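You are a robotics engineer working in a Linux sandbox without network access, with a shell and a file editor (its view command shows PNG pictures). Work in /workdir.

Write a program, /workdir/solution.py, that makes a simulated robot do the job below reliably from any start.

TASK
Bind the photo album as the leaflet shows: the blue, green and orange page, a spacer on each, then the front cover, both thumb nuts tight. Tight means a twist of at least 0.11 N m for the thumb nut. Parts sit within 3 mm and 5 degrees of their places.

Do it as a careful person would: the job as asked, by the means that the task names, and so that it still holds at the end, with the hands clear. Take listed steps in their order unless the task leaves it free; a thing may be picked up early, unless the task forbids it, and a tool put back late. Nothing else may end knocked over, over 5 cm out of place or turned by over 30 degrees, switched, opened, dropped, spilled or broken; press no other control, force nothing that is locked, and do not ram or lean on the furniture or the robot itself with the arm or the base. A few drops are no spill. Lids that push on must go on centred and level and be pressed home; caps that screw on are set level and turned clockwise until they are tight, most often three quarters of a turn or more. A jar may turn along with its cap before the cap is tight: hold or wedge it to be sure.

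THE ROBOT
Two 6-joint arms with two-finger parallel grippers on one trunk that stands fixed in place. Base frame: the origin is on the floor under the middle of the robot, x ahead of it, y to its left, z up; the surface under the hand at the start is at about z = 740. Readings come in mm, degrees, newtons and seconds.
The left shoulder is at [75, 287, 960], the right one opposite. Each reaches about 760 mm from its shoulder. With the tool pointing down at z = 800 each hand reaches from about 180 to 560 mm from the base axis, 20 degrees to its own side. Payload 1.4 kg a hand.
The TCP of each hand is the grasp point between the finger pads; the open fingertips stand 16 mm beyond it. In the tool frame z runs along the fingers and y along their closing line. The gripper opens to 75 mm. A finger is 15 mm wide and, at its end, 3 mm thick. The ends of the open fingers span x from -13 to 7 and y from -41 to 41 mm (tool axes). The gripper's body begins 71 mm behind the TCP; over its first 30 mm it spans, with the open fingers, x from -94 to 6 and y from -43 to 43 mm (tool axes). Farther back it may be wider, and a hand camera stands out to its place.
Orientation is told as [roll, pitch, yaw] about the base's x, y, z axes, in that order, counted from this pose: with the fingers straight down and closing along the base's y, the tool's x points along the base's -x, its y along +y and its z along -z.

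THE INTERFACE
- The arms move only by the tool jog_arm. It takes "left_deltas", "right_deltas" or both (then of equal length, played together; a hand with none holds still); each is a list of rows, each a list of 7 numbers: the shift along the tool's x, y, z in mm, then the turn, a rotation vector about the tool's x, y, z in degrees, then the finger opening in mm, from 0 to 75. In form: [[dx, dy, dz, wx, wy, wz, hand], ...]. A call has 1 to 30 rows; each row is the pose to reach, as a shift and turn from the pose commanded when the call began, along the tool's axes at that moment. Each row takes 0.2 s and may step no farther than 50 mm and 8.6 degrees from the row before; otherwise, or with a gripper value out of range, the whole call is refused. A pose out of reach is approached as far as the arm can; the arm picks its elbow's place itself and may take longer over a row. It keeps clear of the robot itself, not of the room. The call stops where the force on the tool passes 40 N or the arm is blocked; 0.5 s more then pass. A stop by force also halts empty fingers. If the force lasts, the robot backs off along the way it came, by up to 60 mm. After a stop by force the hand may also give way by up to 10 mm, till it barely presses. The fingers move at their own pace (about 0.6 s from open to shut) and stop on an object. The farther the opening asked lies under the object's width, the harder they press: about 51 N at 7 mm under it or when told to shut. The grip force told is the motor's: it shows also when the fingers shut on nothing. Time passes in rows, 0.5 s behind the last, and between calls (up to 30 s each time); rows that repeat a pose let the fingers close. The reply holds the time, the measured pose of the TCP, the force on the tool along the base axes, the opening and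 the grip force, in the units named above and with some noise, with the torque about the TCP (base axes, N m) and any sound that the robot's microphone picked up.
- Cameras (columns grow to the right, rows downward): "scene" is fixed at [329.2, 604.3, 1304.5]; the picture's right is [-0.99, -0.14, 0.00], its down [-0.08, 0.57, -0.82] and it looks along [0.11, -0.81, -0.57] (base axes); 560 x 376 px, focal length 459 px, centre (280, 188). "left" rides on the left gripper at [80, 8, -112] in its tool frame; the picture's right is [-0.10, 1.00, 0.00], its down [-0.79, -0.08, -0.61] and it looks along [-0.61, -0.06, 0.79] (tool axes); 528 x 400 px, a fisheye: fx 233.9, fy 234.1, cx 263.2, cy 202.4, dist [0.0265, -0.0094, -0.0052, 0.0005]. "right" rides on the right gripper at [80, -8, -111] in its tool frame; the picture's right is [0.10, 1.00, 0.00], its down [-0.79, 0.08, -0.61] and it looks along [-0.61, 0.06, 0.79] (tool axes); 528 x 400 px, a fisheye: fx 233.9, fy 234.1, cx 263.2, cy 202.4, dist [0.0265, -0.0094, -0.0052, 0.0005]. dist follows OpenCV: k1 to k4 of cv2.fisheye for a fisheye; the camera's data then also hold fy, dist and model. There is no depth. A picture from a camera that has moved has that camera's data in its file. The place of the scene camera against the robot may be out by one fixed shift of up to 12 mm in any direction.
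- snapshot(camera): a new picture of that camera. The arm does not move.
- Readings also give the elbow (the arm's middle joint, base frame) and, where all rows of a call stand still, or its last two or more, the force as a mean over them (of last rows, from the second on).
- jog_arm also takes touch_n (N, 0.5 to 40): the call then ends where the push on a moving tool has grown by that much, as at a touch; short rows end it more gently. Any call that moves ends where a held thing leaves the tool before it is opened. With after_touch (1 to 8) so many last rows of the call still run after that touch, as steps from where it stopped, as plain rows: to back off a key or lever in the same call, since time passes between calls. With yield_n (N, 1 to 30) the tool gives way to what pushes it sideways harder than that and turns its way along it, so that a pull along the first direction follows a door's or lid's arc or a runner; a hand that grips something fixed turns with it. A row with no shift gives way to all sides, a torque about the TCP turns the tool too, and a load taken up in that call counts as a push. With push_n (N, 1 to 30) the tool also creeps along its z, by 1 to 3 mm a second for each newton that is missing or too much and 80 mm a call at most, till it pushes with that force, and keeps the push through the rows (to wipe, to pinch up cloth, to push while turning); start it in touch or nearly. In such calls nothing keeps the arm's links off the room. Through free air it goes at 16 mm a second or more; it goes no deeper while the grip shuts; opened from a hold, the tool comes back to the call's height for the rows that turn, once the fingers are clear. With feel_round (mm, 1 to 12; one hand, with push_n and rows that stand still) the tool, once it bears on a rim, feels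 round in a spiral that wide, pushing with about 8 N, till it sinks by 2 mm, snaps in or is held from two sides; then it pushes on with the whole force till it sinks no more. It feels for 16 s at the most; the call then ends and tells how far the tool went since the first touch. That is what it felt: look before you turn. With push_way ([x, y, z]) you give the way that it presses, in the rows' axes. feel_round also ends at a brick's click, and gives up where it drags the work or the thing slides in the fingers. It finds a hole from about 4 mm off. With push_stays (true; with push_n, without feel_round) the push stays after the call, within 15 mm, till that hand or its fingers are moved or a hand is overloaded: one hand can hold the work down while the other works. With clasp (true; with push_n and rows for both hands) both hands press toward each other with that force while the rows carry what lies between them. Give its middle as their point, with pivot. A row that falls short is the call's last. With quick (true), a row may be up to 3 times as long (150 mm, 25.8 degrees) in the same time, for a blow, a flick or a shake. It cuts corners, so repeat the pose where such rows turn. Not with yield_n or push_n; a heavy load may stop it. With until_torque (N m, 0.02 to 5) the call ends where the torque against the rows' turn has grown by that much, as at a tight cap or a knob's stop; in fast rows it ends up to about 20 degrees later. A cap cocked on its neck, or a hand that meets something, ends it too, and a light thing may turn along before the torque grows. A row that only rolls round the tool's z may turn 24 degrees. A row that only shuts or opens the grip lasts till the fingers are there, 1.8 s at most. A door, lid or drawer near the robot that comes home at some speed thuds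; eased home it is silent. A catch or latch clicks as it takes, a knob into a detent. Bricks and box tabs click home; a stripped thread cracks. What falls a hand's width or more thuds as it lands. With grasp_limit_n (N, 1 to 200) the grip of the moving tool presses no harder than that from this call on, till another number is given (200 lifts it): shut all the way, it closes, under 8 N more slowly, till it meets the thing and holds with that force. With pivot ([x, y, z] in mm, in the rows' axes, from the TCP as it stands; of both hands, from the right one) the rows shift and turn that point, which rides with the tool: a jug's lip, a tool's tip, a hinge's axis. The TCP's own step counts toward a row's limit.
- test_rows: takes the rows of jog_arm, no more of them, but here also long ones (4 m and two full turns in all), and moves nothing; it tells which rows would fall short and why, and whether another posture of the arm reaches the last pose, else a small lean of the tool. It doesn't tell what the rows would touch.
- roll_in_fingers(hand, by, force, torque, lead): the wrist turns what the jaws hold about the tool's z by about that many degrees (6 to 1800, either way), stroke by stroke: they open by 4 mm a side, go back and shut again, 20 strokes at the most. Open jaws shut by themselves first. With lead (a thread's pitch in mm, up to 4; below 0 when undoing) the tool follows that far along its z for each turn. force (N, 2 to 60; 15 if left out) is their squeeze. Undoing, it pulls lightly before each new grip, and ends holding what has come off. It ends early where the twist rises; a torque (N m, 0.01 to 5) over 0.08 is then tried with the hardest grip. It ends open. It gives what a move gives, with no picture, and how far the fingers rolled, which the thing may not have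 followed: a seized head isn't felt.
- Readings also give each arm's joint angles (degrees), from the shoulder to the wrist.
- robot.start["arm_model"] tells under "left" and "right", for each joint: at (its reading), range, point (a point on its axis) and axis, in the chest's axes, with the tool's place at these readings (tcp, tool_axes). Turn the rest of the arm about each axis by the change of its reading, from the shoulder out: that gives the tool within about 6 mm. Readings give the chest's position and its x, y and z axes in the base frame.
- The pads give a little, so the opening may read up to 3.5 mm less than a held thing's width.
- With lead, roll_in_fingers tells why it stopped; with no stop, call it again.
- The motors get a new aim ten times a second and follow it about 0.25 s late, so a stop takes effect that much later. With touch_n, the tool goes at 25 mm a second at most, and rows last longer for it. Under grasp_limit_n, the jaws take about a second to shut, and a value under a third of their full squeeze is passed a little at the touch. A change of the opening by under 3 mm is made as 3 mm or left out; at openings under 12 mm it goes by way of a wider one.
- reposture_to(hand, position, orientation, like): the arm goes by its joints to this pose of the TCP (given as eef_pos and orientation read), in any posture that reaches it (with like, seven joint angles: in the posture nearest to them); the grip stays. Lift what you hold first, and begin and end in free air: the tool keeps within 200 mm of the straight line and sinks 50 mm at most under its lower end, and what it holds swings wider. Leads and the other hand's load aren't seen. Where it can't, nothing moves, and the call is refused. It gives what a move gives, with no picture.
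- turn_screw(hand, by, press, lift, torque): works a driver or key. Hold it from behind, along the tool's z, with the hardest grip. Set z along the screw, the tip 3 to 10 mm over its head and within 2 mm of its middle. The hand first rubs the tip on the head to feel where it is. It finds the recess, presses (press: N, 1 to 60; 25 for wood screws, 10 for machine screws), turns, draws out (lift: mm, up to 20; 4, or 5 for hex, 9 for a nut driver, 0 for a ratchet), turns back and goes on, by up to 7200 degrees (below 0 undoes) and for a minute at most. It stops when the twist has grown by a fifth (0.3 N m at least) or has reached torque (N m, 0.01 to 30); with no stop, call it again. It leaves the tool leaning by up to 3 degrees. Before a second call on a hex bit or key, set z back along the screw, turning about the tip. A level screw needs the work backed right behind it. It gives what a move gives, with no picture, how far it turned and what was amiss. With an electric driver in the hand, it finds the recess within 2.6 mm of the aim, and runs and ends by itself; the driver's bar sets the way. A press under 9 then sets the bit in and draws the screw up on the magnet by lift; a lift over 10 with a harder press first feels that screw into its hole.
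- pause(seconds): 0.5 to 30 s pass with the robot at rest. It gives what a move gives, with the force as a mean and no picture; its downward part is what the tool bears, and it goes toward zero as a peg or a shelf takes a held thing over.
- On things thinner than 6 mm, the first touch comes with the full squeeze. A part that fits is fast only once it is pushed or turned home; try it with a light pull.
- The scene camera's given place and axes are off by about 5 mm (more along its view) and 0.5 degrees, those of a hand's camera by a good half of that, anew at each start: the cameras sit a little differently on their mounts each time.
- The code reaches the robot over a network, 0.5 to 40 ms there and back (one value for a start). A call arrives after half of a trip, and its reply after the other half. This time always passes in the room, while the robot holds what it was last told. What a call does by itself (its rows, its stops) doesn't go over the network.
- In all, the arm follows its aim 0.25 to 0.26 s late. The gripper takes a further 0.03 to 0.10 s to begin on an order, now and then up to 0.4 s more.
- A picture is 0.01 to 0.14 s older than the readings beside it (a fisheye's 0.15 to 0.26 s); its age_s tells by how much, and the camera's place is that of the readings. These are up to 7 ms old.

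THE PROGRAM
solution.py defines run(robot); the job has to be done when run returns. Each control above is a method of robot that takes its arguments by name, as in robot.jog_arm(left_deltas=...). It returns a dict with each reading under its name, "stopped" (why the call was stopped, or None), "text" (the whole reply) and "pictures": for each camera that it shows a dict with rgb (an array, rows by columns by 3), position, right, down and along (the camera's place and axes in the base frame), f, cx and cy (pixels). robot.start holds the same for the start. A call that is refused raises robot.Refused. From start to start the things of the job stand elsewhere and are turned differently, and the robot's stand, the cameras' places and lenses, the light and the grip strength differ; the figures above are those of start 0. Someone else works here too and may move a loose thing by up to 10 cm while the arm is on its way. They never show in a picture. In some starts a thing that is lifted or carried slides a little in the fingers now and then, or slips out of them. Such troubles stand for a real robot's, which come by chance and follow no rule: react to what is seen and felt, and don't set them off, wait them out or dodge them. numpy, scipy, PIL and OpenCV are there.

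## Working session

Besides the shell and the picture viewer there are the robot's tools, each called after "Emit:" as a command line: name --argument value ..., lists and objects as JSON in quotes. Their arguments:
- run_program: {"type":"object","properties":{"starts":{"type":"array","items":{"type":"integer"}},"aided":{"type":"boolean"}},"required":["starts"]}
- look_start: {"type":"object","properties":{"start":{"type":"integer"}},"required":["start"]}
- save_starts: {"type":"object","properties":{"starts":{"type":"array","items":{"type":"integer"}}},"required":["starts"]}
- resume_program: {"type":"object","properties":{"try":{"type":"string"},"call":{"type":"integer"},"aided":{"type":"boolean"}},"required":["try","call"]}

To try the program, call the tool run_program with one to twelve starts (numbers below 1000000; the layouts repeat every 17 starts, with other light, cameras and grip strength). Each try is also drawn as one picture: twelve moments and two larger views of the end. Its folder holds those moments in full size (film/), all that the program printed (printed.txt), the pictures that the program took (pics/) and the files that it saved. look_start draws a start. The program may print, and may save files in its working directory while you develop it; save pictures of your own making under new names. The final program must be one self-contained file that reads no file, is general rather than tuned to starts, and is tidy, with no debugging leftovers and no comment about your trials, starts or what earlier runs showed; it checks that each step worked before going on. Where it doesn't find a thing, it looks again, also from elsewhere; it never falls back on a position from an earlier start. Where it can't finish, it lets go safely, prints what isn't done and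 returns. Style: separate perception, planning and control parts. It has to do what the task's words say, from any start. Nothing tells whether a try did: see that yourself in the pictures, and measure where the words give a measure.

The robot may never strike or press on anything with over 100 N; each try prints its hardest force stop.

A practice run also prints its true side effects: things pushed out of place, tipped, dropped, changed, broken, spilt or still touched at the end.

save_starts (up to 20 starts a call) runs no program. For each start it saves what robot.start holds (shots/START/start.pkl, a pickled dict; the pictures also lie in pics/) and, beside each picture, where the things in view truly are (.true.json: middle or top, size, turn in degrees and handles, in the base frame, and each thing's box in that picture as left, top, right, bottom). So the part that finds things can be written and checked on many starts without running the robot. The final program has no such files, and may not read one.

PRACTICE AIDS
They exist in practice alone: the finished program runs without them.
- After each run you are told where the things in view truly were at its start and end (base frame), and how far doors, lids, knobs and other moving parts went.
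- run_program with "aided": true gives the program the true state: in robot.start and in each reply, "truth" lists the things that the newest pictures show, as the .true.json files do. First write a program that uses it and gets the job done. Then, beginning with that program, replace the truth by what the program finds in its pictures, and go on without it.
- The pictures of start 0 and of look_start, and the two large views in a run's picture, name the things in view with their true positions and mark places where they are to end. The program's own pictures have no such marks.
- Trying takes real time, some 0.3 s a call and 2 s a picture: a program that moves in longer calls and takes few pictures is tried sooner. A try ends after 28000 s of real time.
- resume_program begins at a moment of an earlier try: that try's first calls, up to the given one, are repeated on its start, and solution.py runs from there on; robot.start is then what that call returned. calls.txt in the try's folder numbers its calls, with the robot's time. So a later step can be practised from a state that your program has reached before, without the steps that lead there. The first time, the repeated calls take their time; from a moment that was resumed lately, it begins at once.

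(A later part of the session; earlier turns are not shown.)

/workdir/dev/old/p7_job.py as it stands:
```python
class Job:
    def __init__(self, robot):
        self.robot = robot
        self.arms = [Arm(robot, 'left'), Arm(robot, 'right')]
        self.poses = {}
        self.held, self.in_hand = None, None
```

Emit:
run_program --starts '[170,173,175,177,178,182,184,179,186,174,176,181]' --aided true

```text
start 170: the program ran to its end; ended at 818 s after 397 calls; force stops 0; side effects: none; picture: runs/015_start170/film.png
truly, at the start (base frame, mm): album page middle [562.0, -70.0, 762.0], turned -90.0 degrees; album spacer middle [414.0, -205.0, 753.0], turned -90.0 degrees; album page middle [562.0, 135.0, 762.0], turned -90.0 degrees; album spacer middle [414.0, -255.0, 753.0], turned -90.0 degrees; album page middle [412.0, 135.0, 762.0], turned -90.0 degrees; album spacer middle [414.0, -305.0, 753.0], turned -90.0 degrees; front cover middle [562.0, -260.0, 763.0], turned -90.0 degrees; thumb nut middle [379.0, -365.0, 755.0], turned -90.0 degrees; thumb nut middle [439.0, -365.0, 755.0], turned -90.0 degrees; back cover middle [414.0, -70.0, 775.0], turned -90.0 degrees; photo album project board middle [484.0, -80.0, 748.0], turned -90.0 degrees
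truly, at the end (base frame, mm): album page middle [415.0, -70.0, 759.0], turned -91.0 degrees; album spacer middle [416.0, -6.0, 760.0], turned -91.0 degrees; album page middle [415.0, -70.0, 771.0], turned -91.0 degrees; album spacer middle [415.0, -6.0, 772.0], turned -91.0 degrees; album page middle [414.0, -70.0, 783.0], turned -91.0 degrees; album spacer middle [415.0, -6.0, 784.0], turned -91.0 degrees; front cover middle [415.0, -70.0, 796.0], turned -91.0 degrees; thumb nut middle [382.0, -6.0, 799.0], turned -107.0 degrees; thumb nut middle [448.0, -6.0, 799.0], turned -102.0 degrees; back cover middle [414.0, -70.0, 775.0], turned -91.0 degrees; yellow rainbow t-shirt middle [594.0, -599.0, 773.0], its own corners (two of the hem, then the upper outer ends) [[528.0, -602.0, 741.0], [584.0, -604.0, 741.0], [622.0, -698.0, 741.0], [536.0, -521.0, 746.0]], the middle of its top edge [677.0, -605.0, 742.0], 20% lying open; photo album project board middle [484.0, -80.0, 748.0], turned -90.0 degrees
[144 276s] Trying to put on orange: the left arm stopped in row 8 (left hand): the held thing left the tool; the commanded pose is now the measured one
[397 818s] The album is bound.

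start 173: the program ran to its end; ended at 1025 s after 501 calls; force stops 0; side effects: none; picture: runs/015_start173/film.png
truly, at the start (base frame, mm): album page middle [562.0, 80.0, 762.0], turned -90.0 degrees; album spacer middle [414.0, -55.0, 753.0], turned -90.0 degrees; album page middle [562.0, 285.0, 762.0], turned -90.0 degrees; album spacer middle [414.0, -105.0, 753.0], turned -90.0 degrees; album page middle [412.0, 285.0, 762.0], turned -90.0 degrees; album spacer middle [414.0, -155.0, 753.0], turned -90.0 degrees; front cover middle [562.0, -110.0, 763.0], turned -90.0 degrees; thumb nut middle [379.0, -215.0, 755.0], turned -90.0 degrees; thumb nut middle [454.0, -198.0, 755.0], turned 169.0 degrees; back cover middle [414.0, 80.0, 775.0], turned -90.0 degrees; photo album project board middle [484.0, 70.0, 748.0], turned -90.0 degrees
truly, at the end (base frame, mm): album page middle [414.0, 79.0, 759.0], turned -91.0 degrees; album spacer middle [416.0, 144.0, 760.0], turned -90.0 degrees; album page middle [414.0, 80.0, 771.0], turned -90.0 degrees; album spacer middle [416.0, 144.0, 772.0], turned -90.0 degrees; album page middle [413.0, 80.0, 783.0], turned -91.0 degrees; front cover middle [414.0, 79.0, 796.0], turned -91.0 degrees; thumb nut middle [382.0, 144.0, 799.0], turned -146.0 degrees; thumb nut middle [448.0, 144.0, 799.0], turned 124.0 degrees; yellow rainbow t-shirt middle [594.0, -449.0, 773.0], its own corners (two of the hem, then the upper outer ends) [[528.0, -452.0, 741.0], [584.0, -454.0, 741.0], [622.0, -547.0, 741.0], [537.0, -371.0, 746.0]], the middle of its top edge [677.0, -455.0, 742.0], 20% lying open; back cover middle [414.0, 80.0, 775.0], turned -91.0 degrees; photo album project board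 middle [484.0, 70.0, 748.0], turned -90.0 degrees
[298 601s] Trying to tighten nut1: the fingers have lost the nut
[501 1025s] The album is bound.

start 175: the program ran to its end; ended at 769 s after 364 calls; force stops 0; side effects: none; picture: runs/015_start175/film.png
truly, at the start (base frame, mm): album page middle [562.0, -70.0, 762.0], turned -90.0 degrees; album spacer middle [414.0, -205.0, 753.0], turned -90.0 degrees; album page middle [562.0, 135.0, 762.0], turned -90.0 degrees; album spacer middle [414.0, -255.0, 753.0], turned -90.0 degrees; album page middle [412.0, 135.0, 762.0], turned -90.0 degrees; album spacer middle [414.0, -305.0, 753.0], turned -90.0 degrees; front cover middle [562.0, -260.0, 763.0], turned -90.0 degrees; thumb nut middle [379.0, -365.0, 755.0], turned -90.0 degrees; thumb nut middle [439.0, -365.0, 755.0], turned -90.0 degrees; back cover middle [414.0, -70.0, 775.0], turned -90.0 degrees; photo album project board middle [484.0, -80.0, 748.0], turned -90.0 degrees
truly, at the end (base frame, mm): album page middle [415.0, -70.0, 759.0], turned -90.0 degrees; album spacer middle [415.0, -6.0, 760.0], turned -91.0 degrees; album page middle [414.0, -69.0, 771.0], turned -91.0 degrees; album spacer middle [416.0, -7.0, 772.0], turned -91.0 degrees; album page middle [414.0, -70.0, 783.0], turned -91.0 degrees; album spacer middle [415.0, -6.0, 784.0], turned -91.0 degrees; front cover middle [415.0, -70.0, 796.0], turned -91.0 degrees; thumb nut middle [382.0, -6.0, 799.0], turned -105.0 degrees; thumb nut middle [448.0, -6.0, 799.0], turned -85.0 degrees; back cover middle [414.0, -70.0, 775.0], turned -91.0 degrees; yellow rainbow t-shirt middle [594.0, -599.0, 773.0], its own corners (two of the hem,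 then the upper outer ends) [[528.0, -602.0, 741.0], [584.0, -604.0, 741.0], [622.0, -698.0, 741.0], [536.0, -521.0, 746.0]], the middle of its top edge [677.0, -605.0, 742.0], 20% lying open; photo album project board middle [484.0, -80.0, 748.0], turned -90.0 degrees
[364 769s] The album is bound.

start 177: the program ran to its end; ended at 850 s after 400 calls; force stops 0; side effects: none; picture: runs/015_start177/film.png
truly, at the start (base frame, mm): album page middle [562.0, 130.0, 762.0], turned -90.0 degrees; album spacer middle [414.0, -5.0, 753.0], turned -90.0 degrees; album page middle [562.0, 335.0, 762.0], turned -90.0 degrees; album spacer middle [414.0, -55.0, 753.0], turned -90.0 degrees; album page middle [412.0, 335.0, 762.0], turned -90.0 degrees; album spacer middle [414.0, -105.0, 753.0], turned -90.0 degrees; front cover middle [562.0, -60.0, 763.0], turned -90.0 degrees; thumb nut middle [379.0, -165.0, 755.0], turned -90.0 degrees; thumb nut middle [439.0, -165.0, 755.0], turned -90.0 degrees; back cover middle [414.0, 130.0, 775.0], turned -90.0 degrees; photo album project board middle [484.0, 120.0, 748.0], turned -90.0 degrees; yellow rainbow t-shirt middle [594.0, -399.0, 773.0], its own corners (two of the hem, then the upper outer ends) [[528.0, -402.0, 741.0], [584.0, -404.0, 741.0], [622.0, -498.0, 741.0], [536.0, -321.0, 746.0]], the middle of its top edge [677.0, -405.0, 742.0], 20% lying open
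truly, at the end (base frame, mm): album page middle [415.0, 130.0, 759.0], turned -91.0 degrees; album page middle [414.0, 129.0, 771.0], turned -91.0 degrees; album spacer middle [415.0, 194.0, 772.0], turned -91.0 degrees; album page middle [414.0, 129.0, 783.0], turned -91.0 degrees; front cover middle [415.0, 129.0, 796.0], turned -91.0 degrees; thumb nut middle [382.0, 194.0, 799.0], turned -137.0 degrees; thumb nut middle [448.0, 194.0, 799.0], turned -123.0 degrees; back cover middle [414.0, 130.0, 775.0], turned -91.0 degrees; yellow rainbow t-shirt middle [594.0, -399.0, 773.0], its own corners (two of the hem, then the upper outer ends) [[528.0, -402.0, 741.0], [584.0, -404.0, 741.0], [622.0, -498.0, 741.0], [536.0, -321.0, 746.0]], the middle of its top edge [677.0, -405.0, 742.0], 20% lying open; photo album project board middle [484.0, 120.0, 748.0], turned -90.0 degrees
[52 94s] Trying to put on spacer1: spacer1 is not where it should be
[400 850s] The album is bound.

start 178: the program ran to its end; ended at 145 s after 57 calls; force stops 0; side effects: none; picture: runs/015_start178/film.png
truly, at the start (base frame, mm): album page middle [512.0, 80.0, 762.0], turned -90.0 degrees; album spacer middle [364.0, -55.0, 753.0], turned -90.0 degrees; album page middle [512.0, 285.0, 762.0], turned -90.0 degrees; album spacer middle [364.0, -105.0, 753.0], turned -90.0 degrees; album page middle [362.0, 285.0, 762.0], turned -90.0 degrees; album spacer middle [364.0, -155.0, 753.0], turned -90.0 degrees; front cover middle [505.0, -96.0, 763.0], turned 78.0 degrees; thumb nut middle [329.0, -215.0, 755.0], turned -90.0 degrees; thumb nut middle [389.0, -215.0, 755.0], turned -90.0 degrees; back cover middle [364.0, 80.0, 775.0], turned -90.0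 degrees; photo album project board middle [434.0, 70.0, 748.0], turned -90.0 degrees; yellow rainbow t-shirt middle [544.0, -449.0, 773.0], its own corners (two of the hem, then the upper outer ends) [[478.0, -452.0, 741.0], [534.0, -454.0, 741.0], [572.0, -547.0, 741.0], [487.0, -371.0, 746.0]], the middle of its top edge [627.0, -455.0, 742.0], 20% lying open
truly, at the end (base frame, mm): album page middle [512.0, 80.0, 762.0], turned -90.0 degrees; album spacer middle [364.0, -55.0, 753.0], turned -90.0 degrees; album page middle [512.0, 285.0, 762.0], turned -90.0 degrees; album spacer middle [364.0, -105.0, 753.0], turned -90.0 degrees; album page middle [362.0, 285.0, 762.0], turned -90.0 degrees; album spacer middle [364.0, -155.0, 753.0], turned -90.0 degrees; front cover middle [505.0, -96.0, 763.0], turned 78.0 degrees; thumb nut middle [329.0, -215.0, 755.0], turned -90.0 degrees; thumb nut middle [389.0, -215.0, 755.0], turned -90.0 degrees; yellow rainbow t-shirt middle [544.0, -449.0, 773.0], its own corners (two of the hem, then the upper outer ends) [[478.0, -452.0, 741.0], [534.0, -454.0, 741.0], [572.0, -547.0, 741.0], [487.0, -371.0, 746.0]], the middle of its top edge [627.0, -455.0, 742.0], 20% lying open; back cover middle [364.0, 80.0, 775.0], turned -90.0 degrees; photo album project board middle [434.0, 70.0, 748.0], turned -90.0 degrees
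[14 22s] Trying to calibrate the right hand: the board is not where it was
[22 44s] Trying to calibrate the right hand: the board is not where it was
[30 68s] Trying to calibrate the right hand: the board is not where it was
[38 91s] Trying to calibrate the right hand: the board is not where it was
[46 114s] Trying to calibrate the right hand: the board is not where it was
[54 138s] Trying to calibrate the right hand: the board is not where it was
[57 145s] Not done: calibrate the right hand, put on blue, put on spacer1, put on green, put on spacer2, put on orange, put on spacer3, put on front, put on nut1, tighten nut1, put on nut2, tighten nut2, try nut1 once more

start 182: the program ran to its end; ended at 836 s after 394 calls; force stops 0; side effects: none; picture: runs/015_start182/film.png
truly, at the start (base frame, mm): album page middle [562.0, -20.0, 762.0], turned -90.0 degrees; album spacer middle [414.0, -155.0, 753.0], turned -90.0 degrees; album page middle [562.0, 185.0, 762.0], turned -90.0 degrees; album spacer middle [414.0, -205.0, 753.0], turned -90.0 degrees; album page middle [412.0, 185.0, 762.0], turned -90.0 degrees; album spacer middle [414.0, -255.0, 753.0], turned -90.0 degrees; front cover middle [562.0, -210.0, 763.0], turned -90.0 degrees; thumb nut middle [379.0, -315.0, 755.0], turned -90.0 degrees; thumb nut middle [439.0, -315.0, 755.0], turned -90.0 degrees; back cover middle [414.0, -20.0, 775.0], turned -90.0 degrees; photo album project board middle [484.0, -30.0, 748.0], turned -90.0 degrees
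truly, at the end (base frame, mm): album page middle [415.0, -20.0, 759.0], turned -90.0 degrees; album spacer middle [416.0, 44.0, 760.0], turned -90.0 degrees; album page middle [415.0, -20.0, 771.0], turned -90.0 degrees; album spacer middle [416.0, 44.0, 772.0], turned -90.0 degrees; album page middle [416.0, -20.0, 783.0], turned -90.0 degrees; album spacer middle [416.0, 44.0, 784.0], turned -90.0 degrees; front cover middle [415.0, -20.0, 796.0], turned -90.0 degrees; thumb nut middle [382.0, 45.0, 799.0], turned -115.0 degrees; thumb nut middle [448.0, 44.0, 799.0], turned -107.0 degrees; yellow rainbow t-shirt middle [594.0, -549.0, 773.0], its own corners (two of the hem, then the upper outer ends) [[528.0, -552.0, 741.0], [584.0, -554.0, 741.0], [622.0, -648.0, 741.0], [536.0, -471.0, 746.0]], the middle of its top edge [677.0, -555.0, 742.0], 20% lying open
[394 836s] The album is bound.

start 184: the program ran to its end; ended at 381 s after 182 calls; force stops 0; side effects: none; picture: runs/015_start184/film.png
truly, at the start (base frame, mm): album page middle [462.0, 30.0, 762.0], turned -90.0 degrees; album spacer middle [314.0, -105.0, 753.0], turned -90.0 degrees; album page middle [462.0, 235.0, 762.0], turned -90.0 degrees; album spacer middle [314.0, -155.0, 753.0], turned -90.0 degrees; album page middle [312.0, 235.0, 762.0], turned -90.0 degrees; album spacer middle [314.0, -205.0, 753.0], turned -90.0 degrees; front cover middle [473.0, -173.0, 763.0], turned 65.0 degrees; thumb nut middle [279.0, -265.0, 755.0], turned -90.0 degrees; thumb nut middle [339.0, -265.0, 755.0], turned -90.0 degrees; back cover middle [314.0, 30.0, 775.0], turned -90.0 degrees; photo album project board middle [384.0, 20.0, 748.0], turned -90.0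 degrees; photo album leaflet middle [671.0, 47.0, 873.0], turned -90.0 degrees
truly, at the end (base frame, mm): album page middle [314.0, 29.0, 759.0], turned -91.0 degrees; album spacer middle [315.0, 93.0, 760.0], turned -91.0 degrees; album page middle [462.0, 235.0, 762.0], turned -90.0 degrees; album spacer middle [314.0, -155.0, 753.0], turned -90.0 degrees; album page middle [312.0, 235.0, 762.0], turned -90.0 degrees; album spacer middle [314.0, 93.0, 769.0], turned -91.0 degrees; front cover middle [473.0, -173.0, 763.0], turned 65.0 degrees; thumb nut middle [279.0, -265.0, 755.0], turned -90.0 degrees; thumb nut middle [339.0, -265.0, 755.0], turned -90.0 degrees; yellow rainbow t-shirt middle [494.0, -499.0, 773.0], its own corners (two of the hem, then the upper outer ends) [[428.0, -502.0, 741.0], [484.0, -504.0, 741.0], [522.0, -597.0, 741.0], [436.0, -421.0, 746.0]], the middle of its top edge [577.0, -505.0, 742.0], 20% lying open; back cover middle [314.0, 29.0, 775.0], turned -90.0 degrees; photo album project board middle [384.0, 20.0, 748.0], turned -90.0 degrees
[72 136s] Trying to put on spacer1: spacer1 is not where it should be
[81 165s] Trying to put on spacer1: spacer1 is not where it should be
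[90 186s] Trying to put on spacer1: spacer1 is not where it should be
[127 263s] Trying to put on spacer1: spacer1 is not where it should be
[161 338s] Trying to put on spacer1: spacer1 is not where it should be
[178 372s] Trying to put on spacer1: spacer1 is not where it should be
[182 381s] Not done: put on spacer1, put on green, put on spacer2, put on orange, put on spacer3, put on front, put on nut1, tighten nut1, put on nut2, tighten nut2, try nut1 once more

start 179: the program ran to its end; ended at 1000 s after 485 calls; force stops 1, the hardest at 40 N; side effects: none; picture: runs/015_start179/film.png
truly, at the start (base frame, mm): album page middle [562.0, 80.0, 762.0], turned -90.0 degrees; album spacer middle [414.0, -55.0, 753.0], turned -90.0 degrees; album page middle [562.0, 285.0, 762.0], turned -90.0 degrees; album spacer middle [414.0, -105.0, 753.0], turned -90.0 degrees; album page middle [412.0, 285.0, 762.0], turned -90.0 degrees; album spacer middle [414.0, -155.0, 753.0], turned -90.0 degrees; front cover middle [562.0, -110.0, 763.0], turned -90.0 degrees; thumb nut middle [387.0, -205.0, 755.0], turned 149.0 degrees; thumb nut middle [439.0, -215.0, 755.0], turned -90.0 degrees; back cover middle [414.0, 80.0, 775.0], turned -90.0 degrees; photo album project board middle [484.0, 70.0, 748.0], turned -90.0 degrees; yellow rainbow t-shirt middle [594.0, -449.0, 773.0], its own corners (two of the hem, then the upper outer ends) [[528.0, -452.0, 741.0], [584.0, -454.0, 741.0], [622.0, -548.0, 741.0], [536.0, -371.0, 746.0]], the middle of its top edge [677.0, -455.0, 742.0], 20% lying open; photo album leaflet middle [780.0, 151.0, 873.0], turned -89.0 degrees
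truly, at the end (base frame, mm): album page middle [415.0, 80.0, 759.0], turned -90.0 degrees; album spacer middle [416.0, 143.0, 760.0], turned -91.0 degrees; album page middle [414.0, 79.0, 771.0], turned -91.0 degrees; album spacer middle [416.0, 143.0, 772.0], turned -91.0 degrees; album page middle [414.0, 79.0, 783.0], turned -91.0 degrees; album spacer middle [415.0, 143.0, 784.0], turned -91.0 degrees; front cover middle [415.0, 80.0, 796.0], turned -90.0 degrees; thumb nut middle [382.0, 144.0, 799.0], turned 113.0 degrees; thumb nut middle [448.0, 143.0, 799.0], turned -107.0 degrees; yellow rainbow t-shirt middle [594.0, -449.0, 773.0], its own corners (two of the hem, then the upper outer ends) [[528.0, -452.0, 741.0], [584.0, -454.0, 741.0], [622.0, -548.0, 741.0], [536.0, -371.0, 746.0]], the middle of its top edge [677.0, -455.0, 742.0], 20% lying open; back cover middle [414.0, 80.0, 775.0], turned -91.0 degrees
[121 240s] Trying to put on spacer2: the right arm stopped in row 8 (right hand): the held thing left the tool; the commanded pose is now the measured one
[255 521s] Trying to put on nut1: the grip on nut1 is 0 mm wide
[306 626s] Trying to tighten nut1: the fingers have lost the nut
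[340 690s] Trying to tighten nut1: the left arm stopped in row 7 (left hand): the force on the tool passed its limit at 40 N (the readings are from after the stop); the commanded pose is now the measured one
[485 1000s] The album is bound.

start 186: the program ran to its end; ended at 901 s after 450 calls; force stops 0; side effects: none; picture: runs/015_start186/film.png
truly, at the start (base frame, mm): album page middle [462.0, 30.0, 762.0], turned -90.0 degrees; album spacer middle [314.0, -105.0, 753.0], turned -90.0 degrees; album page middle [462.0, 235.0, 762.0], turned -90.0 degrees; album spacer middle [314.0, -155.0, 753.0], turned -90.0 degrees; album page middle [312.0, 235.0, 762.0], turned -90.0 degrees; album spacer middle [314.0, -205.0, 753.0], turned -90.0 degrees; front cover middle [462.0, -160.0, 763.0], turned -90.0 degrees; thumb nut middle [296.0, -275.0, 755.0], turned -67.0 degrees; thumb nut middle [339.0, -265.0, 755.0], turned -90.0 degrees; back cover middle [314.0, 30.0, 775.0], turned -90.0 degrees; photo album project board middle [384.0, 20.0, 748.0], turned -90.0 degrees; photo album leaflet middle [655.0, 68.0, 873.0], turned -89.0 degrees
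truly, at the end (base frame, mm): album page middle [314.0, 29.0, 759.0], turned -91.0 degrees; album spacer middle [315.0, 93.0, 760.0], turned -91.0 degrees; album page middle [313.0, 29.0, 771.0], turned -91.0 degrees; album spacer middle [315.0, 93.0, 772.0], turned -91.0 degrees; album page middle [314.0, 29.0, 783.0], turned -91.0 degrees; album spacer middle [315.0, 93.0, 784.0], turned -91.0 degrees; front cover middle [315.0, 30.0, 796.0], turned -90.0 degrees; thumb nut middle [282.0, 94.0, 799.0], turned -59.0 degrees; thumb nut middle [348.0, 93.0, 799.0], turned -75.0 degrees; yellow rainbow t-shirt middle [494.0, -499.0, 773.0], its own corners (two of the hem, then the upper outer ends) [[428.0, -502.0, 741.0], [484.0, -504.0, 741.0], [522.0, -597.0, 741.0], [437.0, -421.0, 746.0]], the middle of its top edge [577.0, -505.0, 742.0], 20% lying open; back cover middle [314.0, 30.0, 775.0], turned -91.0 degrees
[226 449s] Trying to put on nut1: the fingers do not get round nut1
[237 471s] Trying to put on nut1: the fingers do not get round nut1
[273 537s] Trying to tighten nut1: the fingers have lost the nut
[294 580s] Trying to tighten nut1: the fingers have lost the nut
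[450 901s] The album is bound.

start 174: the program ran to its end; ended at 799 s after 386 calls; force stops 0; side effects: none; picture: runs/015_start174/film.png
truly, at the start (base frame, mm): album page middle [512.0, -20.0, 762.0], turned -90.0 degrees; album spacer middle [364.0, -155.0, 753.0], turned -90.0 degrees; album page middle [512.0, 185.0, 762.0], turned -90.0 degrees; album spacer middle [364.0, -205.0, 753.0], turned -90.0 degrees; album page middle [362.0, 185.0, 762.0], turned -90.0 degrees; album spacer middle [364.0, -255.0, 753.0], turned -90.0 degrees; front cover middle [512.0, -210.0, 763.0], turned -90.0 degrees; thumb nut middle [329.0, -315.0, 755.0], turned -90.0 degrees; thumb nut middle [380.0, -324.0, 755.0], turned 73.0 degrees; back cover middle [364.0, -20.0, 775.0], turned -90.0 degrees; photo album project board middle [434.0, -30.0, 748.0], turned -90.0 degrees; photo album leaflet middle [708.0, 21.0, 873.0], turned -88.0 degrees
truly, at the end (base frame, mm): album page middle [365.0, -21.0, 759.0], turned -91.0 degrees; album spacer middle [366.0, 43.0, 760.0], turned -91.0 degrees; album page middle [365.0, -21.0, 771.0], turned -91.0 degrees; album spacer middle [366.0, 43.0, 772.0], turned -91.0 degrees; album page middle [364.0, -21.0, 783.0], turned -91.0 degrees; front cover middle [364.0, -20.0, 796.0], turned -90.0 degrees; thumb nut middle [332.0, 44.0, 799.0], turned -86.0 degrees; thumb nut middle [398.0, 43.0, 799.0], turned 52.0 degrees; yellow rainbow t-shirt middle [544.0, -549.0, 773.0], its own corners (two of the hem, then the upper outer ends) [[478.0, -552.0, 741.0], [534.0, -554.0, 741.0], [572.0, -648.0, 741.0], [486.0, -471.0, 746.0]], the middle of its top edge [627.0, -555.0, 742.0],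 20% lying open; back cover middle [364.0, -20.0, 775.0], turned -91.0 degrees
[386 799s] The album is bound.

start 176: the program ran to its end; ended at 909 s after 450 calls; force stops 0; side effects: none; picture: runs/015_start176/film.png
truly, at the start (base frame, mm): album page middle [462.0, 80.0, 762.0], turned -90.0 degrees; album spacer middle [314.0, -55.0, 753.0], turned -90.0 degrees; album page middle [462.0, 285.0, 762.0], turned -90.0 degrees; album spacer middle [314.0, -105.0, 753.0], turned -90.0 degrees; album page middle [312.0, 285.0, 762.0], turned -90.0 degrees; album spacer middle [314.0, -155.0, 753.0], turned -90.0 degrees; front cover middle [462.0, -110.0, 763.0], turned -90.0 degrees; thumb nut middle [279.0, -215.0, 755.0], turned -90.0 degrees; thumb nut middle [332.0, -207.0, 755.0], turned -136.0 degrees; back cover middle [314.0, 80.0, 775.0], turned -90.0 degrees; photo album project board middle [384.0, 70.0, 748.0], turned -90.0 degrees; photo album leaflet middle [643.0, -12.0, 873.0], turned -89.0 degrees; yellow rainbow t-shirt middle [494.0, -449.0, 773.0], its own corners (two of the hem, then the upper outer ends) [[428.0, -452.0, 741.0], [484.0, -454.0, 741.0], [522.0, -547.0, 741.0], [436.0, -371.0, 746.0]], the middle of its top edge [577.0, -455.0, 742.0], 20% lying open
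truly, at the end (base frame, mm): album page middle [314.0, 80.0, 759.0], turned -91.0 degrees; album spacer middle [315.0, 143.0, 760.0], turned -91.0 degrees; album page middle [315.0, 79.0, 771.0], turned -91.0 degrees; album spacer middle [315.0, 143.0, 772.0], turned -91.0 degrees; album page middle [314.0, 79.0, 783.0], turned -92.0 degrees; front cover middle [315.0, 79.0, 796.0], turned -90.0 degrees; thumb nut middle [282.0, 144.0, 799.0], turned -88.0 degrees; thumb nut middle [348.0, 143.0, 799.0], turned -172.0 degrees; yellow rainbow t-shirt middle [494.0, -449.0, 773.0], its own corners (two of the hem, then the upper outer ends) [[428.0, -452.0, 741.0], [484.0, -454.0, 741.0], [522.0, -547.0, 741.0], [436.0, -371.0, 746.0]], the middle of its top edge [577.0, -455.0, 742.0], 20% lying open; back cover middle [314.0, 79.0, 775.0], turned -91.0 degrees; photo album project board middle [384.0, 70.0, 748.0], turned -90.0 degrees
[31 53s] Trying to put on blue: the left arm stopped in row 10 (left hand): the held thing left the tool; the commanded pose is now the measured one
[251 492s] Trying to put on nut1: nut1 is not where it should be
[287 562s] Trying to tighten nut1: the fingers have lost the nut
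[450 909s] The album is bound.

start 181: the program ran to its end; ended at 702 s after 285 calls; force stops 0; side effects: none; picture: runs/015_start181/film.png
truly, at the start (base frame, mm): album page middle [512.0, -20.0, 762.0], turned -90.0 degrees; album spacer middle [364.0, -155.0, 753.0], turned -90.0 degrees; album page middle [512.0, 185.0, 762.0], turned -90.0 degrees; album spacer middle [364.0, -205.0, 753.0], turned -90.0 degrees; album page middle [362.0, 185.0, 762.0], turned -90.0 degrees; album spacer middle [364.0, -255.0, 753.0], turned -90.0 degrees; front cover middle [512.0, -210.0, 763.0], turned -90.0 degrees; thumb nut middle [314.0, -332.0, 755.0], turned -165.0 degrees; thumb nut middle [403.0, -328.0, 755.0], turned -172.0 degrees; back cover middle [364.0, -20.0, 775.0], turned -90.0 degrees; photo album project board middle [434.0, -30.0, 748.0], turned -90.0 degrees
truly, at the end (base frame, mm): album page middle [364.0, -22.0, 759.0], turned -90.0 degrees; album spacer middle [364.0, 43.0, 760.0], turned -90.0 degrees; album page middle [364.0, -21.0, 771.0], turned -90.0 degrees; album spacer middle [364.0, 43.0, 772.0], turned -90.0 degrees; album page middle [364.0, 33.0, 805.0], turned -87.0 degrees; album spacer middle [364.0, -255.0, 753.0], turned -90.0 degrees; front cover middle [512.0, -210.0, 763.0], turned -90.0 degrees; thumb nut middle [314.0, -332.0, 755.0], turned -165.0 degrees; thumb nut middle [403.0, -328.0, 755.0], turned -172.0 degrees; yellow rainbow t-shirt middle [544.0, -549.0, 773.0], its own corners (two of the hem, then the upper outer ends) [[478.0, -552.0, 741.0], [534.0, -554.0, 741.0], [572.0, -648.0, 741.0], [486.0, -471.0, 746.0]], the middle of its top edge [627.0, -555.0, 742.0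], 20% lying open; back cover middle [364.0, -21.0, 775.0], turned -90.0 degrees; photo album project board middle [434.0, -30.0, 748.0], turned -90.0 degrees
[53 94s] Trying to put on spacer1: spacer1 is not where it should be
[152 294s] Trying to put on orange: the left arm stopped in row 9 (left hand): the held thing left the tool; the commanded pose is now the measured one
[178 371s] Trying to put on orange: orange is nowhere in view
[204 451s] Trying to put on orange: orange is nowhere in view
[230 532s] Trying to put on orange: orange is nowhere in view
[256 612s] Trying to put on orange: orange is nowhere in view
[282 694s] Trying to put on orange: orange is nowhere in view
[285 702s] Not done: put on orange, put on spacer3, put on front, put on nut1, tighten nut1, put on nut2, tighten nut2, try nut1 once more
```

```bash
cd /workdir; ls; ls dev; wc -l dev/p*.py; ls runs | tail -15
```

```text
dev
m.png
pics
runs
shots
show_truth.py
solution.py
start0
D.pkl
G.pkl
ana.py
ba.py
bench.pkl
bench.py
build.py
explore1.py
explore2.py
explore3.py
fing.py
fing2.py
fr.pkl
geo0.py
lib.py
load.py
main.py
mkbench.py
mont.py
o1.txt
o2.txt
old
p1_geom.py
p2_model.py
p3_vision.py
p3_world.py
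p4_kin.py
p5_plan.py
p6_arm.py
p7_job.py
see.py
t1.py
t10.py
t11.py
t12.py
t13.py
t14.py
t15.py
t16.py
t2.py
t20.py
t21.py
t22.py
t23.py
t24.py
t25.py
t26.py
t27.py
t28.py
t29.py
t3.py
t30.py
t31.py
t32.py
t33.py
t34.py
t35.py
t36.py
t37.py
t4.py
t5.py
t6.py
t7.py
t8.py
t9.py
trace.py
x1.py
x2.py
x3.py
x4.py
x5.py
x6.py
x7.py
xlib.py
xlib2.py
   78 dev/p1_geom.py
  223 dev/p2_model.py
  383 dev/p3_vision.py
  192 dev/p3_world.py
   91 dev/p4_kin.py
  196 dev/p5_plan.py
  140 dev/p6_arm.py
  369 dev/p7_job.py
 1672 total
014_start105
014_start109
014_start110
015_start170
015_start173
015_start174
015_start175
015_start176
015_start177
015_start178
015_start179
015_start181
015_start182
015_start184
015_start186
```

```bash
cd /workdir/dev; cat p7_job.py
```

```text
# ======================================================================
# Control: the job
# ======================================================================

class Job:
    ATTEMPTS = 10
    ATTEMPTS = 6  # dev
    VIEW_HEIGHT = 170.0
    TWIST = 0.2  # N m; well over what counts as tight, since the reading is coarse

    def __init__(self, robot):
        self.robot = robot
        self.arms = [Arm(robot, 'left'), Arm(robot, 'right')]
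        self.scene = Scene()
        self.turned = {'nut1': 0.0, 'nut2': 0.0}

    # ---- the order of work

    def steps(self):
        """(what is to be done, the method that tries it once and tells whether it is done, its subject)"""
        steps = [('find the kit', self.find_kit, None)]
        steps += [(f'calibrate the {arm.side} hand', self.calibrate, arm) for arm in self.arms]
        for name in ALBUM:
            steps.append((f'put on {name}', self.put_on, name))
            if kind_of(name) == 'nut':
                steps.append((f'tighten {name}', self.tighten, name))
        return steps + [('try nut1 once more', self.tighten, 'nut1')]

    def run(self, steps):
        while steps and self.persist(*steps[0]):
            steps.pop(0)
            checkpoint(self, len(steps))  # dev
        for arm in sorted(self.arms, key=lambda arm: arm is not self.arm):
            try:
                arm.park()
            except Trouble as trouble:
                print(f'Could not park: {trouble}')
        print('Not done: ' + ', '.join(step[0] for step in steps) if steps else 'The album is bound.')

    def persist(self, what, method, subject):
        for _ in range(self.ATTEMPTS):
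            say('=====', what)  # dev
            try:
                if method(subject):
                    return True
            except Trouble as trouble:
                print(f'Trying to {what}: {trouble}')
                self.let_go()
        return False

    def let_go(self):
        """Frees the working hand and lifts it clear; a part in mid-air is put down first."""
        arm, scene = self.arm, self.scene
        try:
            arm.set_grip(arm.grip)
            scene.follow(arm)
            if scene.held and arm.opening > 6 and not scene.on_posts(scene.held):
                arm.rise()
                self.put_down(nearest_rest(arm, scene), guided=False)
        except Trouble as trouble:
            print(f'Putting down: {trouble}')
        if scene.held:
            scene.follow(arm)
            scene.unsure.add(scene.held)
            scene.held = None
        try:
            arm.set_grip(min(75.0, max(arm.grip, arm.opening + 12)))
            arm.rise()
        except Trouble as trouble:
            print(f'Letting go: {trouble}')

    # ---- looking

    def use(self, arm):
        for other in self.arms:
            if other is not arm:
                other.park()
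        self.arm = arm
        return arm

    def view(self, arms, point, height):
        arm, tool = plan_view(arms, point, height)
        self.use(arm).grip = 75.0
        arm.move(raised(arm.pose), raised(tool), tool)

    def look(self, name=None, spread=LYING, posts=False):
        """Takes a picture, which has to bear out the part named and any large one that is held."""
        scene = self.scene
        if scene.held and self.arm.opening < 6:
            raise Trouble(f'{scene.held} has left the fingers')
        spreads = {} if name is None else {name: spread}
        needed = [*spreads] + ([scene.held] if scene.held and kind_of(scene.held) != 'nut' else [])
        if posts:
            spreads['back'] = BETWEEN_BLOCKS
        for missing in scene.update(self.arm.picture(), self.arm, spreads, needed).intersection(needed):
            scene.unsure.add(missing)
            raise Trouble(f'{missing} is not where it should be')

    def find_kit(self, _):
        """Places the board by the pictures of the start, or else by new ones."""
        boards = {}
        for arm in self.arms:
            picture = Picture(self.robot.start['pictures'][arm.side])
            arm.gripper.mask(picture, arm.opening, margin=8)
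            board = find_board(picture, picture.told_pose, self.scene.layout())
            if board is not None:
                boards[arm] = board
        if not boards:
            return self.find_board()
        mean = np.mean([(*board[:2, 3], MAT_Z, yaw_of(board)) for board in boards.values()], axis=0)
        self.scene.place_board(flat_pose(*mean))
        for arm, board in boards.items():
            arm.bias.learn(arm.joints, flat_pose(*mean) @ inverse(board) @ arm.camera, arm.gripper.mount)
        return True

    def find_board(self):
        for point in ((430, 0), (400, -160), (400, 160), (520, 0)):
            self.view(self.arms, point, 220.0)
            board = find_board(self.arm.picture(), self.arm.camera, self.scene.layout())
            if board is not None:
                self.scene.place_board(board)
                self.scene.unsure = set(self.scene.poses) - {'board', *self.scene.stacked}
                return True
        raise Trouble('the board is not in view')

    def calibrate(self, arm):
        """Surveys the kit with a hand's camera, and measures how that camera sits by the fingers in its pictures."""
        scene = self.scene
        self.make_sure('board')
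        self.view([arm], scene.poses['back'][:3, 3] + (50, 0, 0), self.VIEW_HEIGHT)
        scene.unsure &= scene.update(arm.picture(), arm, dict.fromkeys(scene.unsure, LYING), sought=True)
        self.view([arm], scene.poses['back'][:3, 3], 75.0)
        views = []
        for opening in (75.0, 40.0, 20.0):
            arm.set_grip(opening)
            views.append((arm.picture(), arm.opening))
        share = arm.gripper.calibrate(views)
        say('calibration', share, difference(arm.gripper.mount, arm.gripper.told_mount))  # dev
        if share < 0.4:
            arm.gripper.mount = arm.gripper.told_mount
            raise Trouble('the fingers do not show clearly')
        self.look()
        return True

    def make_sure(self, name):
        """Seeks a thing from several sides, unless its place is known."""
        scene = self.scene
        if name not in scene.unsure:
            return
        if name == 'board':
            self.find_board()
            return
        for point in search_points(scene, name):
            try:
                self.view(self.arms, point, self.VIEW_HEIGHT - 30)
            except Trouble as trouble:
                print(f'Looking for {name}: {trouble}')
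                continue
            picture = self.arm.picture()
            scene.update(picture, self.arm, {})
            if scene.seek(picture, self.arm.camera, name):
                return
        raise Trouble(f'{name} is nowhere in view')

    # ---- moving the parts

    def put_on(self, name):
        scene = self.scene
        for thing in ('board', 'back', name):
            self.make_sure(thing)
        if not scene.in_place(name):
            carry, direct = plan_carry(self.arms, scene, name)
            say('carry', carry.arm.side, carry.cost, 'direct' if direct else 'relay', carry.end[:3, 3], yaw_of(carry.end), 'lean', tilt_of(carry.grasp), 'heading', heading_of(scene.poses[name] @ carry.grasp), heading_of(carry.end @ carry.grasp))  # dev
            self.use(carry.arm)
            self.take(name, carry.grasp)
            if not direct:
                self.put_down(carry.end)
                return False
            self.thread(inverse(scene.goal(name)) @ carry.end)
        if scene.in_place(name) and kind_of(name) != 'nut':
            scene.stacked.append(name)
        return scene.in_place(name)

    def take(self, name, grasp):
        arm, scene, kind = self.arm, self.scene, kind_of(name)
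        width, spread = HANDLES[kind].width, THREADED if scene.on_posts(name) else LYING
        tool = scene.poses[name] @ grasp
        cramped = Relief(scene.without(name)).hinders(tool, width + FINGER_ROOM) and not scene.on_posts(name)
        arm.grip = width + (8.0 if cramped else FINGER_ROOM)
        via = [raised(arm.pose), raised(tool)]
        for above, tolerance in ((25.0, 4.5), (0.0, 1.5)):
            for _ in range(4):
                arm.settle(shifted(scene.poses[name] @ grasp, z=above), via)
                self.look(name, spread)
                via, miss = (), difference(arm.pose, shifted(scene.poses[name] @ grasp, z=above))
                say('grasp miss', miss)  # dev
                if np.abs(miss[:3]).max() < tolerance:
                    break
            else:
                raise Trouble(f'the fingers do not get round {name}')
        arm.set_grip(0.0)
        say('closed', arm.opening)  # dev
        if not width - 5 < arm.opening < width + 1.5:
            scene.unsure.add(name)
            raise Trouble(f'the grip on {name} is {arm.opening:.0f} mm wide')
        self.look(None if kind == 'nut' else name, spread)
        scene.hold(name, arm)

    def holding(self, pose):
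        """The tool's pose that brings the held part to a pose."""
        return pose @ inverse(self.scene.in_hand)

    def bring_over(self, pose):
        """Carries the held part, level and high over all else, and comes down to a pose in free air."""
        arm, tool = self.arm, self.holding(pose)
        arm.rise()
        arm.settle(tool, via=[raised(arm.pose), raised(tool)])

    def release(self, pose, spread):
        """Opens the fingers, lifts the hand, and looks whether the part lies at the pose."""
        arm, scene, name = self.arm, self.scene, self.scene.held
        arm.set_grip(HANDLES[kind_of(name)].width + 14)
        scene.held, scene.poses[name] = None, pose
        arm.rise()
        self.look(name, spread, posts=spread is THREADED)

    def put_down(self, place, guided=True):
        self.bring_over(shifted(place, z=8))
        if guided:
            self.look()
        self.arm.sink(self.holding(shifted(place, z=-1)))
        self.release(place, LYING)

    def thread(self, way_round):
        """Puts the held part on the posts, slides it home and lets go; a nut gets its first quarter turn."""
        arm, scene, name = self.arm, self.scene, self.scene.held

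        def target(height):
            return shifted(scene.goal(name) @ way_round, z=height)

        if not scene.on_posts(name):
            self.start_on_posts(target, POST_TOP - ALBUM[name][2])
        if kind_of(name) == 'nut':
            arm.move(*[self.holding(target(3.0) @ flat_pose(0, 0, 0, -turned)) for turned in range(15, 91, 15)])
            self.turned[name] = 0.0
            self.release(target(4.0), THREADED)
        else:
            self.slide_down(target)
            self.release(target(0.0), THREADED)
        say('placed', hole_misses(kind_of(name), scene.poses[name], scene.goal(name)).ravel())  # dev

    def start_on_posts(self, target, tips):
        """Sets the held part's holes over the posts' tips by sight, and lowers it on to them."""
        arm, scene, name = self.arm, self.scene, self.scene.held
        for reach in (2.5, 3.0, 3.5):
            self.bring_over(beside_posts(scene, target(tips + 10), self.holding(target(0))))
            self.look(posts=True)
            for _ in range(4):
                arm.settle(self.holding(target(tips + 3)))
                self.look()
                misses = hole_misses(kind_of(name), scene.poses[name], target(tips))
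                say('holes', misses.ravel(), 'slid', difference(scene.in_hand, scene.as_gripped))  # dev
                if np.linalg.norm(misses[:, :2], axis=1).max() < 0.8:
                    break
            if kind_of(name) == 'nut' and scene.slid:
                raise Trouble(f'{name} has slid in the fingers')
            arm.sink(self.holding(target(tips - 5)), pace=1.0)
            self.look()
            say('in', hole_misses(kind_of(name), scene.poses[name], target(tips)).ravel())  # dev
            if not scene.on_posts(name):
                self.wiggle(target(tips - 4), reach)
                self.look()
                say('in after wiggle', hole_misses(kind_of(name), scene.poses[name], target(tips)).ravel())  # dev
            if scene.on_posts(name):
                return
        raise Trouble(f'{name} does not go on')

    def slide_down(self, target):
        """Lowers the held part along the posts in short steps, and works it loose where it catches."""
        arm, scene, name = self.arm, self.scene, self.scene.held
        catches = 0
        while scene.height(name) > 1.2:
            wanted = max(-1.5, scene.height(name) - 12)
            arm.sink(self.holding(target(wanted)))
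            scene.follow(arm)
            if wanted < 0 or scene.height(name) > wanted + 3.5:
                self.look()
            say('down', wanted, hole_misses(kind_of(name), scene.poses[name], target(0)).ravel(), arm.force)  # dev
            if scene.height(name) > max(1.2, wanted + 3.5):
                catches += 1
                if catches > 5:
                    raise Trouble(f'{name} sticks on the posts')
                self.wiggle(target(max(-2.0, scene.height(name) - 4)), 2.5 + 0.5 * catches)
                self.look()
                say('CAUGHT', catches, hole_misses(kind_of(name), scene.poses[name], target(0)).ravel())  # dev

    def wiggle(self, pose, reach):
        """Moves the held part to and fro about a pose that lies a little deeper than it has got."""
        phases = np.linspace(0, 4 * np.pi, 25)
        steps = [(reach * np.sin(a), reach * np.sin(1.5 * a), 0, 0, 0, 0.4 * reach * np.sin(2.5 * a)) for a in phases]
        self.arm.send(self.arm.aims_for([self.holding(nudged(pose, np.array(step))) for step in steps]))

    # ---- tightening

    def tighten(self, name):
        scene = self.scene
        for thing in ('board', 'back', name):
            self.make_sure(thing)
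        if not scene.on_posts(name):
            self.put_on(name)
            return False
        turning = plan_turning(self.arms, scene.goal(name))
        say('turning', turning.arm.side, turning.lean, turning.first, turning.last)  # dev
        arm = self.use(turning.arm)
        arm.grip = HANDLES['nut'].width + 12
        arm.move(raised(arm.pose), raised(turning.tool(turning.first)))
        self.look(name, THREADED)
        arm.settle(turning.tool(turning.first))
        self.look()
        tight = self.screw(name, turning)
        arm.set_grip(HANDLES['nut'].width + 12)
        arm.rise()
        scene.poses[name] = shifted(scene.goal(name), z=max(0.0, 1 - self.turned[name] / NUT_RUN) * 4)
        self.look(name, THREADED)
        say('nut', tight, self.turned[name], hole_misses('nut', scene.poses[name], scene.goal(name)).ravel())  # dev
        return tight and (scene.height(name) < 2.0 or self.turned[name] > 0.8 * NUT_RUN)

    def screw(self, name, turning):
        """Runs a nut down with quick strokes, and pulls it up slowly once it resists; tells if it got tight."""
        arm, width = self.arm, HANDLES['nut'].width
        resists = True
        for _ in range(40):
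            if not resists:
                stroke = turning.arc(turning.first, turning.last, 18)
                resists = arm.swing(stroke, 0.0, expected='torque', until_torque=0.12)
                say('stroke', resists, heading_of(arm.pose), arm.opening, arm.twist, truth_of('nut'))  # dev
            elif self.pull_up(turning):
                return True
            else:
                resists = False
            self.turned[name] += turning.first - heading_of(arm.pose)
            if not width - 5 < arm.opening < width + 1.5:
                raise Trouble('the fingers have lost the nut')
            arm.swing(turning.arc(heading_of(arm.pose), turning.first, 22), width + 10)
        return False

    def pull_up(self, turning):
        """Turns a nut in small steps till the twist, less that of the empty hand, is enough or shows it loose."""
        arm, idle, twists = self.arm, [], []
        for heading in (turning.first - 6, turning.first - 12):
            arm.move(turning.tool(heading))
            idle.append(arm.twist)
        arm.set_grip(0.0)
        for heading in np.arange(turning.first - 20, turning.last, -8):
            arm.move(turning.tool(heading))
            twists.append(arm.twist - np.mean(idle))
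            if len(twists) > 1 and min(twists[-2:]) > self.TWIST - 0.04 and np.mean(twists[-2:]) > self.TWIST:
                say('tight', np.array(idle), np.array(twists))  # dev
                return True
            if len(twists) > 4 and np.mean(twists[-3:]) < 0.06:
                break
        say('loose', np.array(idle), np.array(twists))  # dev
        return False


def run(robot):
    job = Job(robot)
    job.run(job.steps())
```

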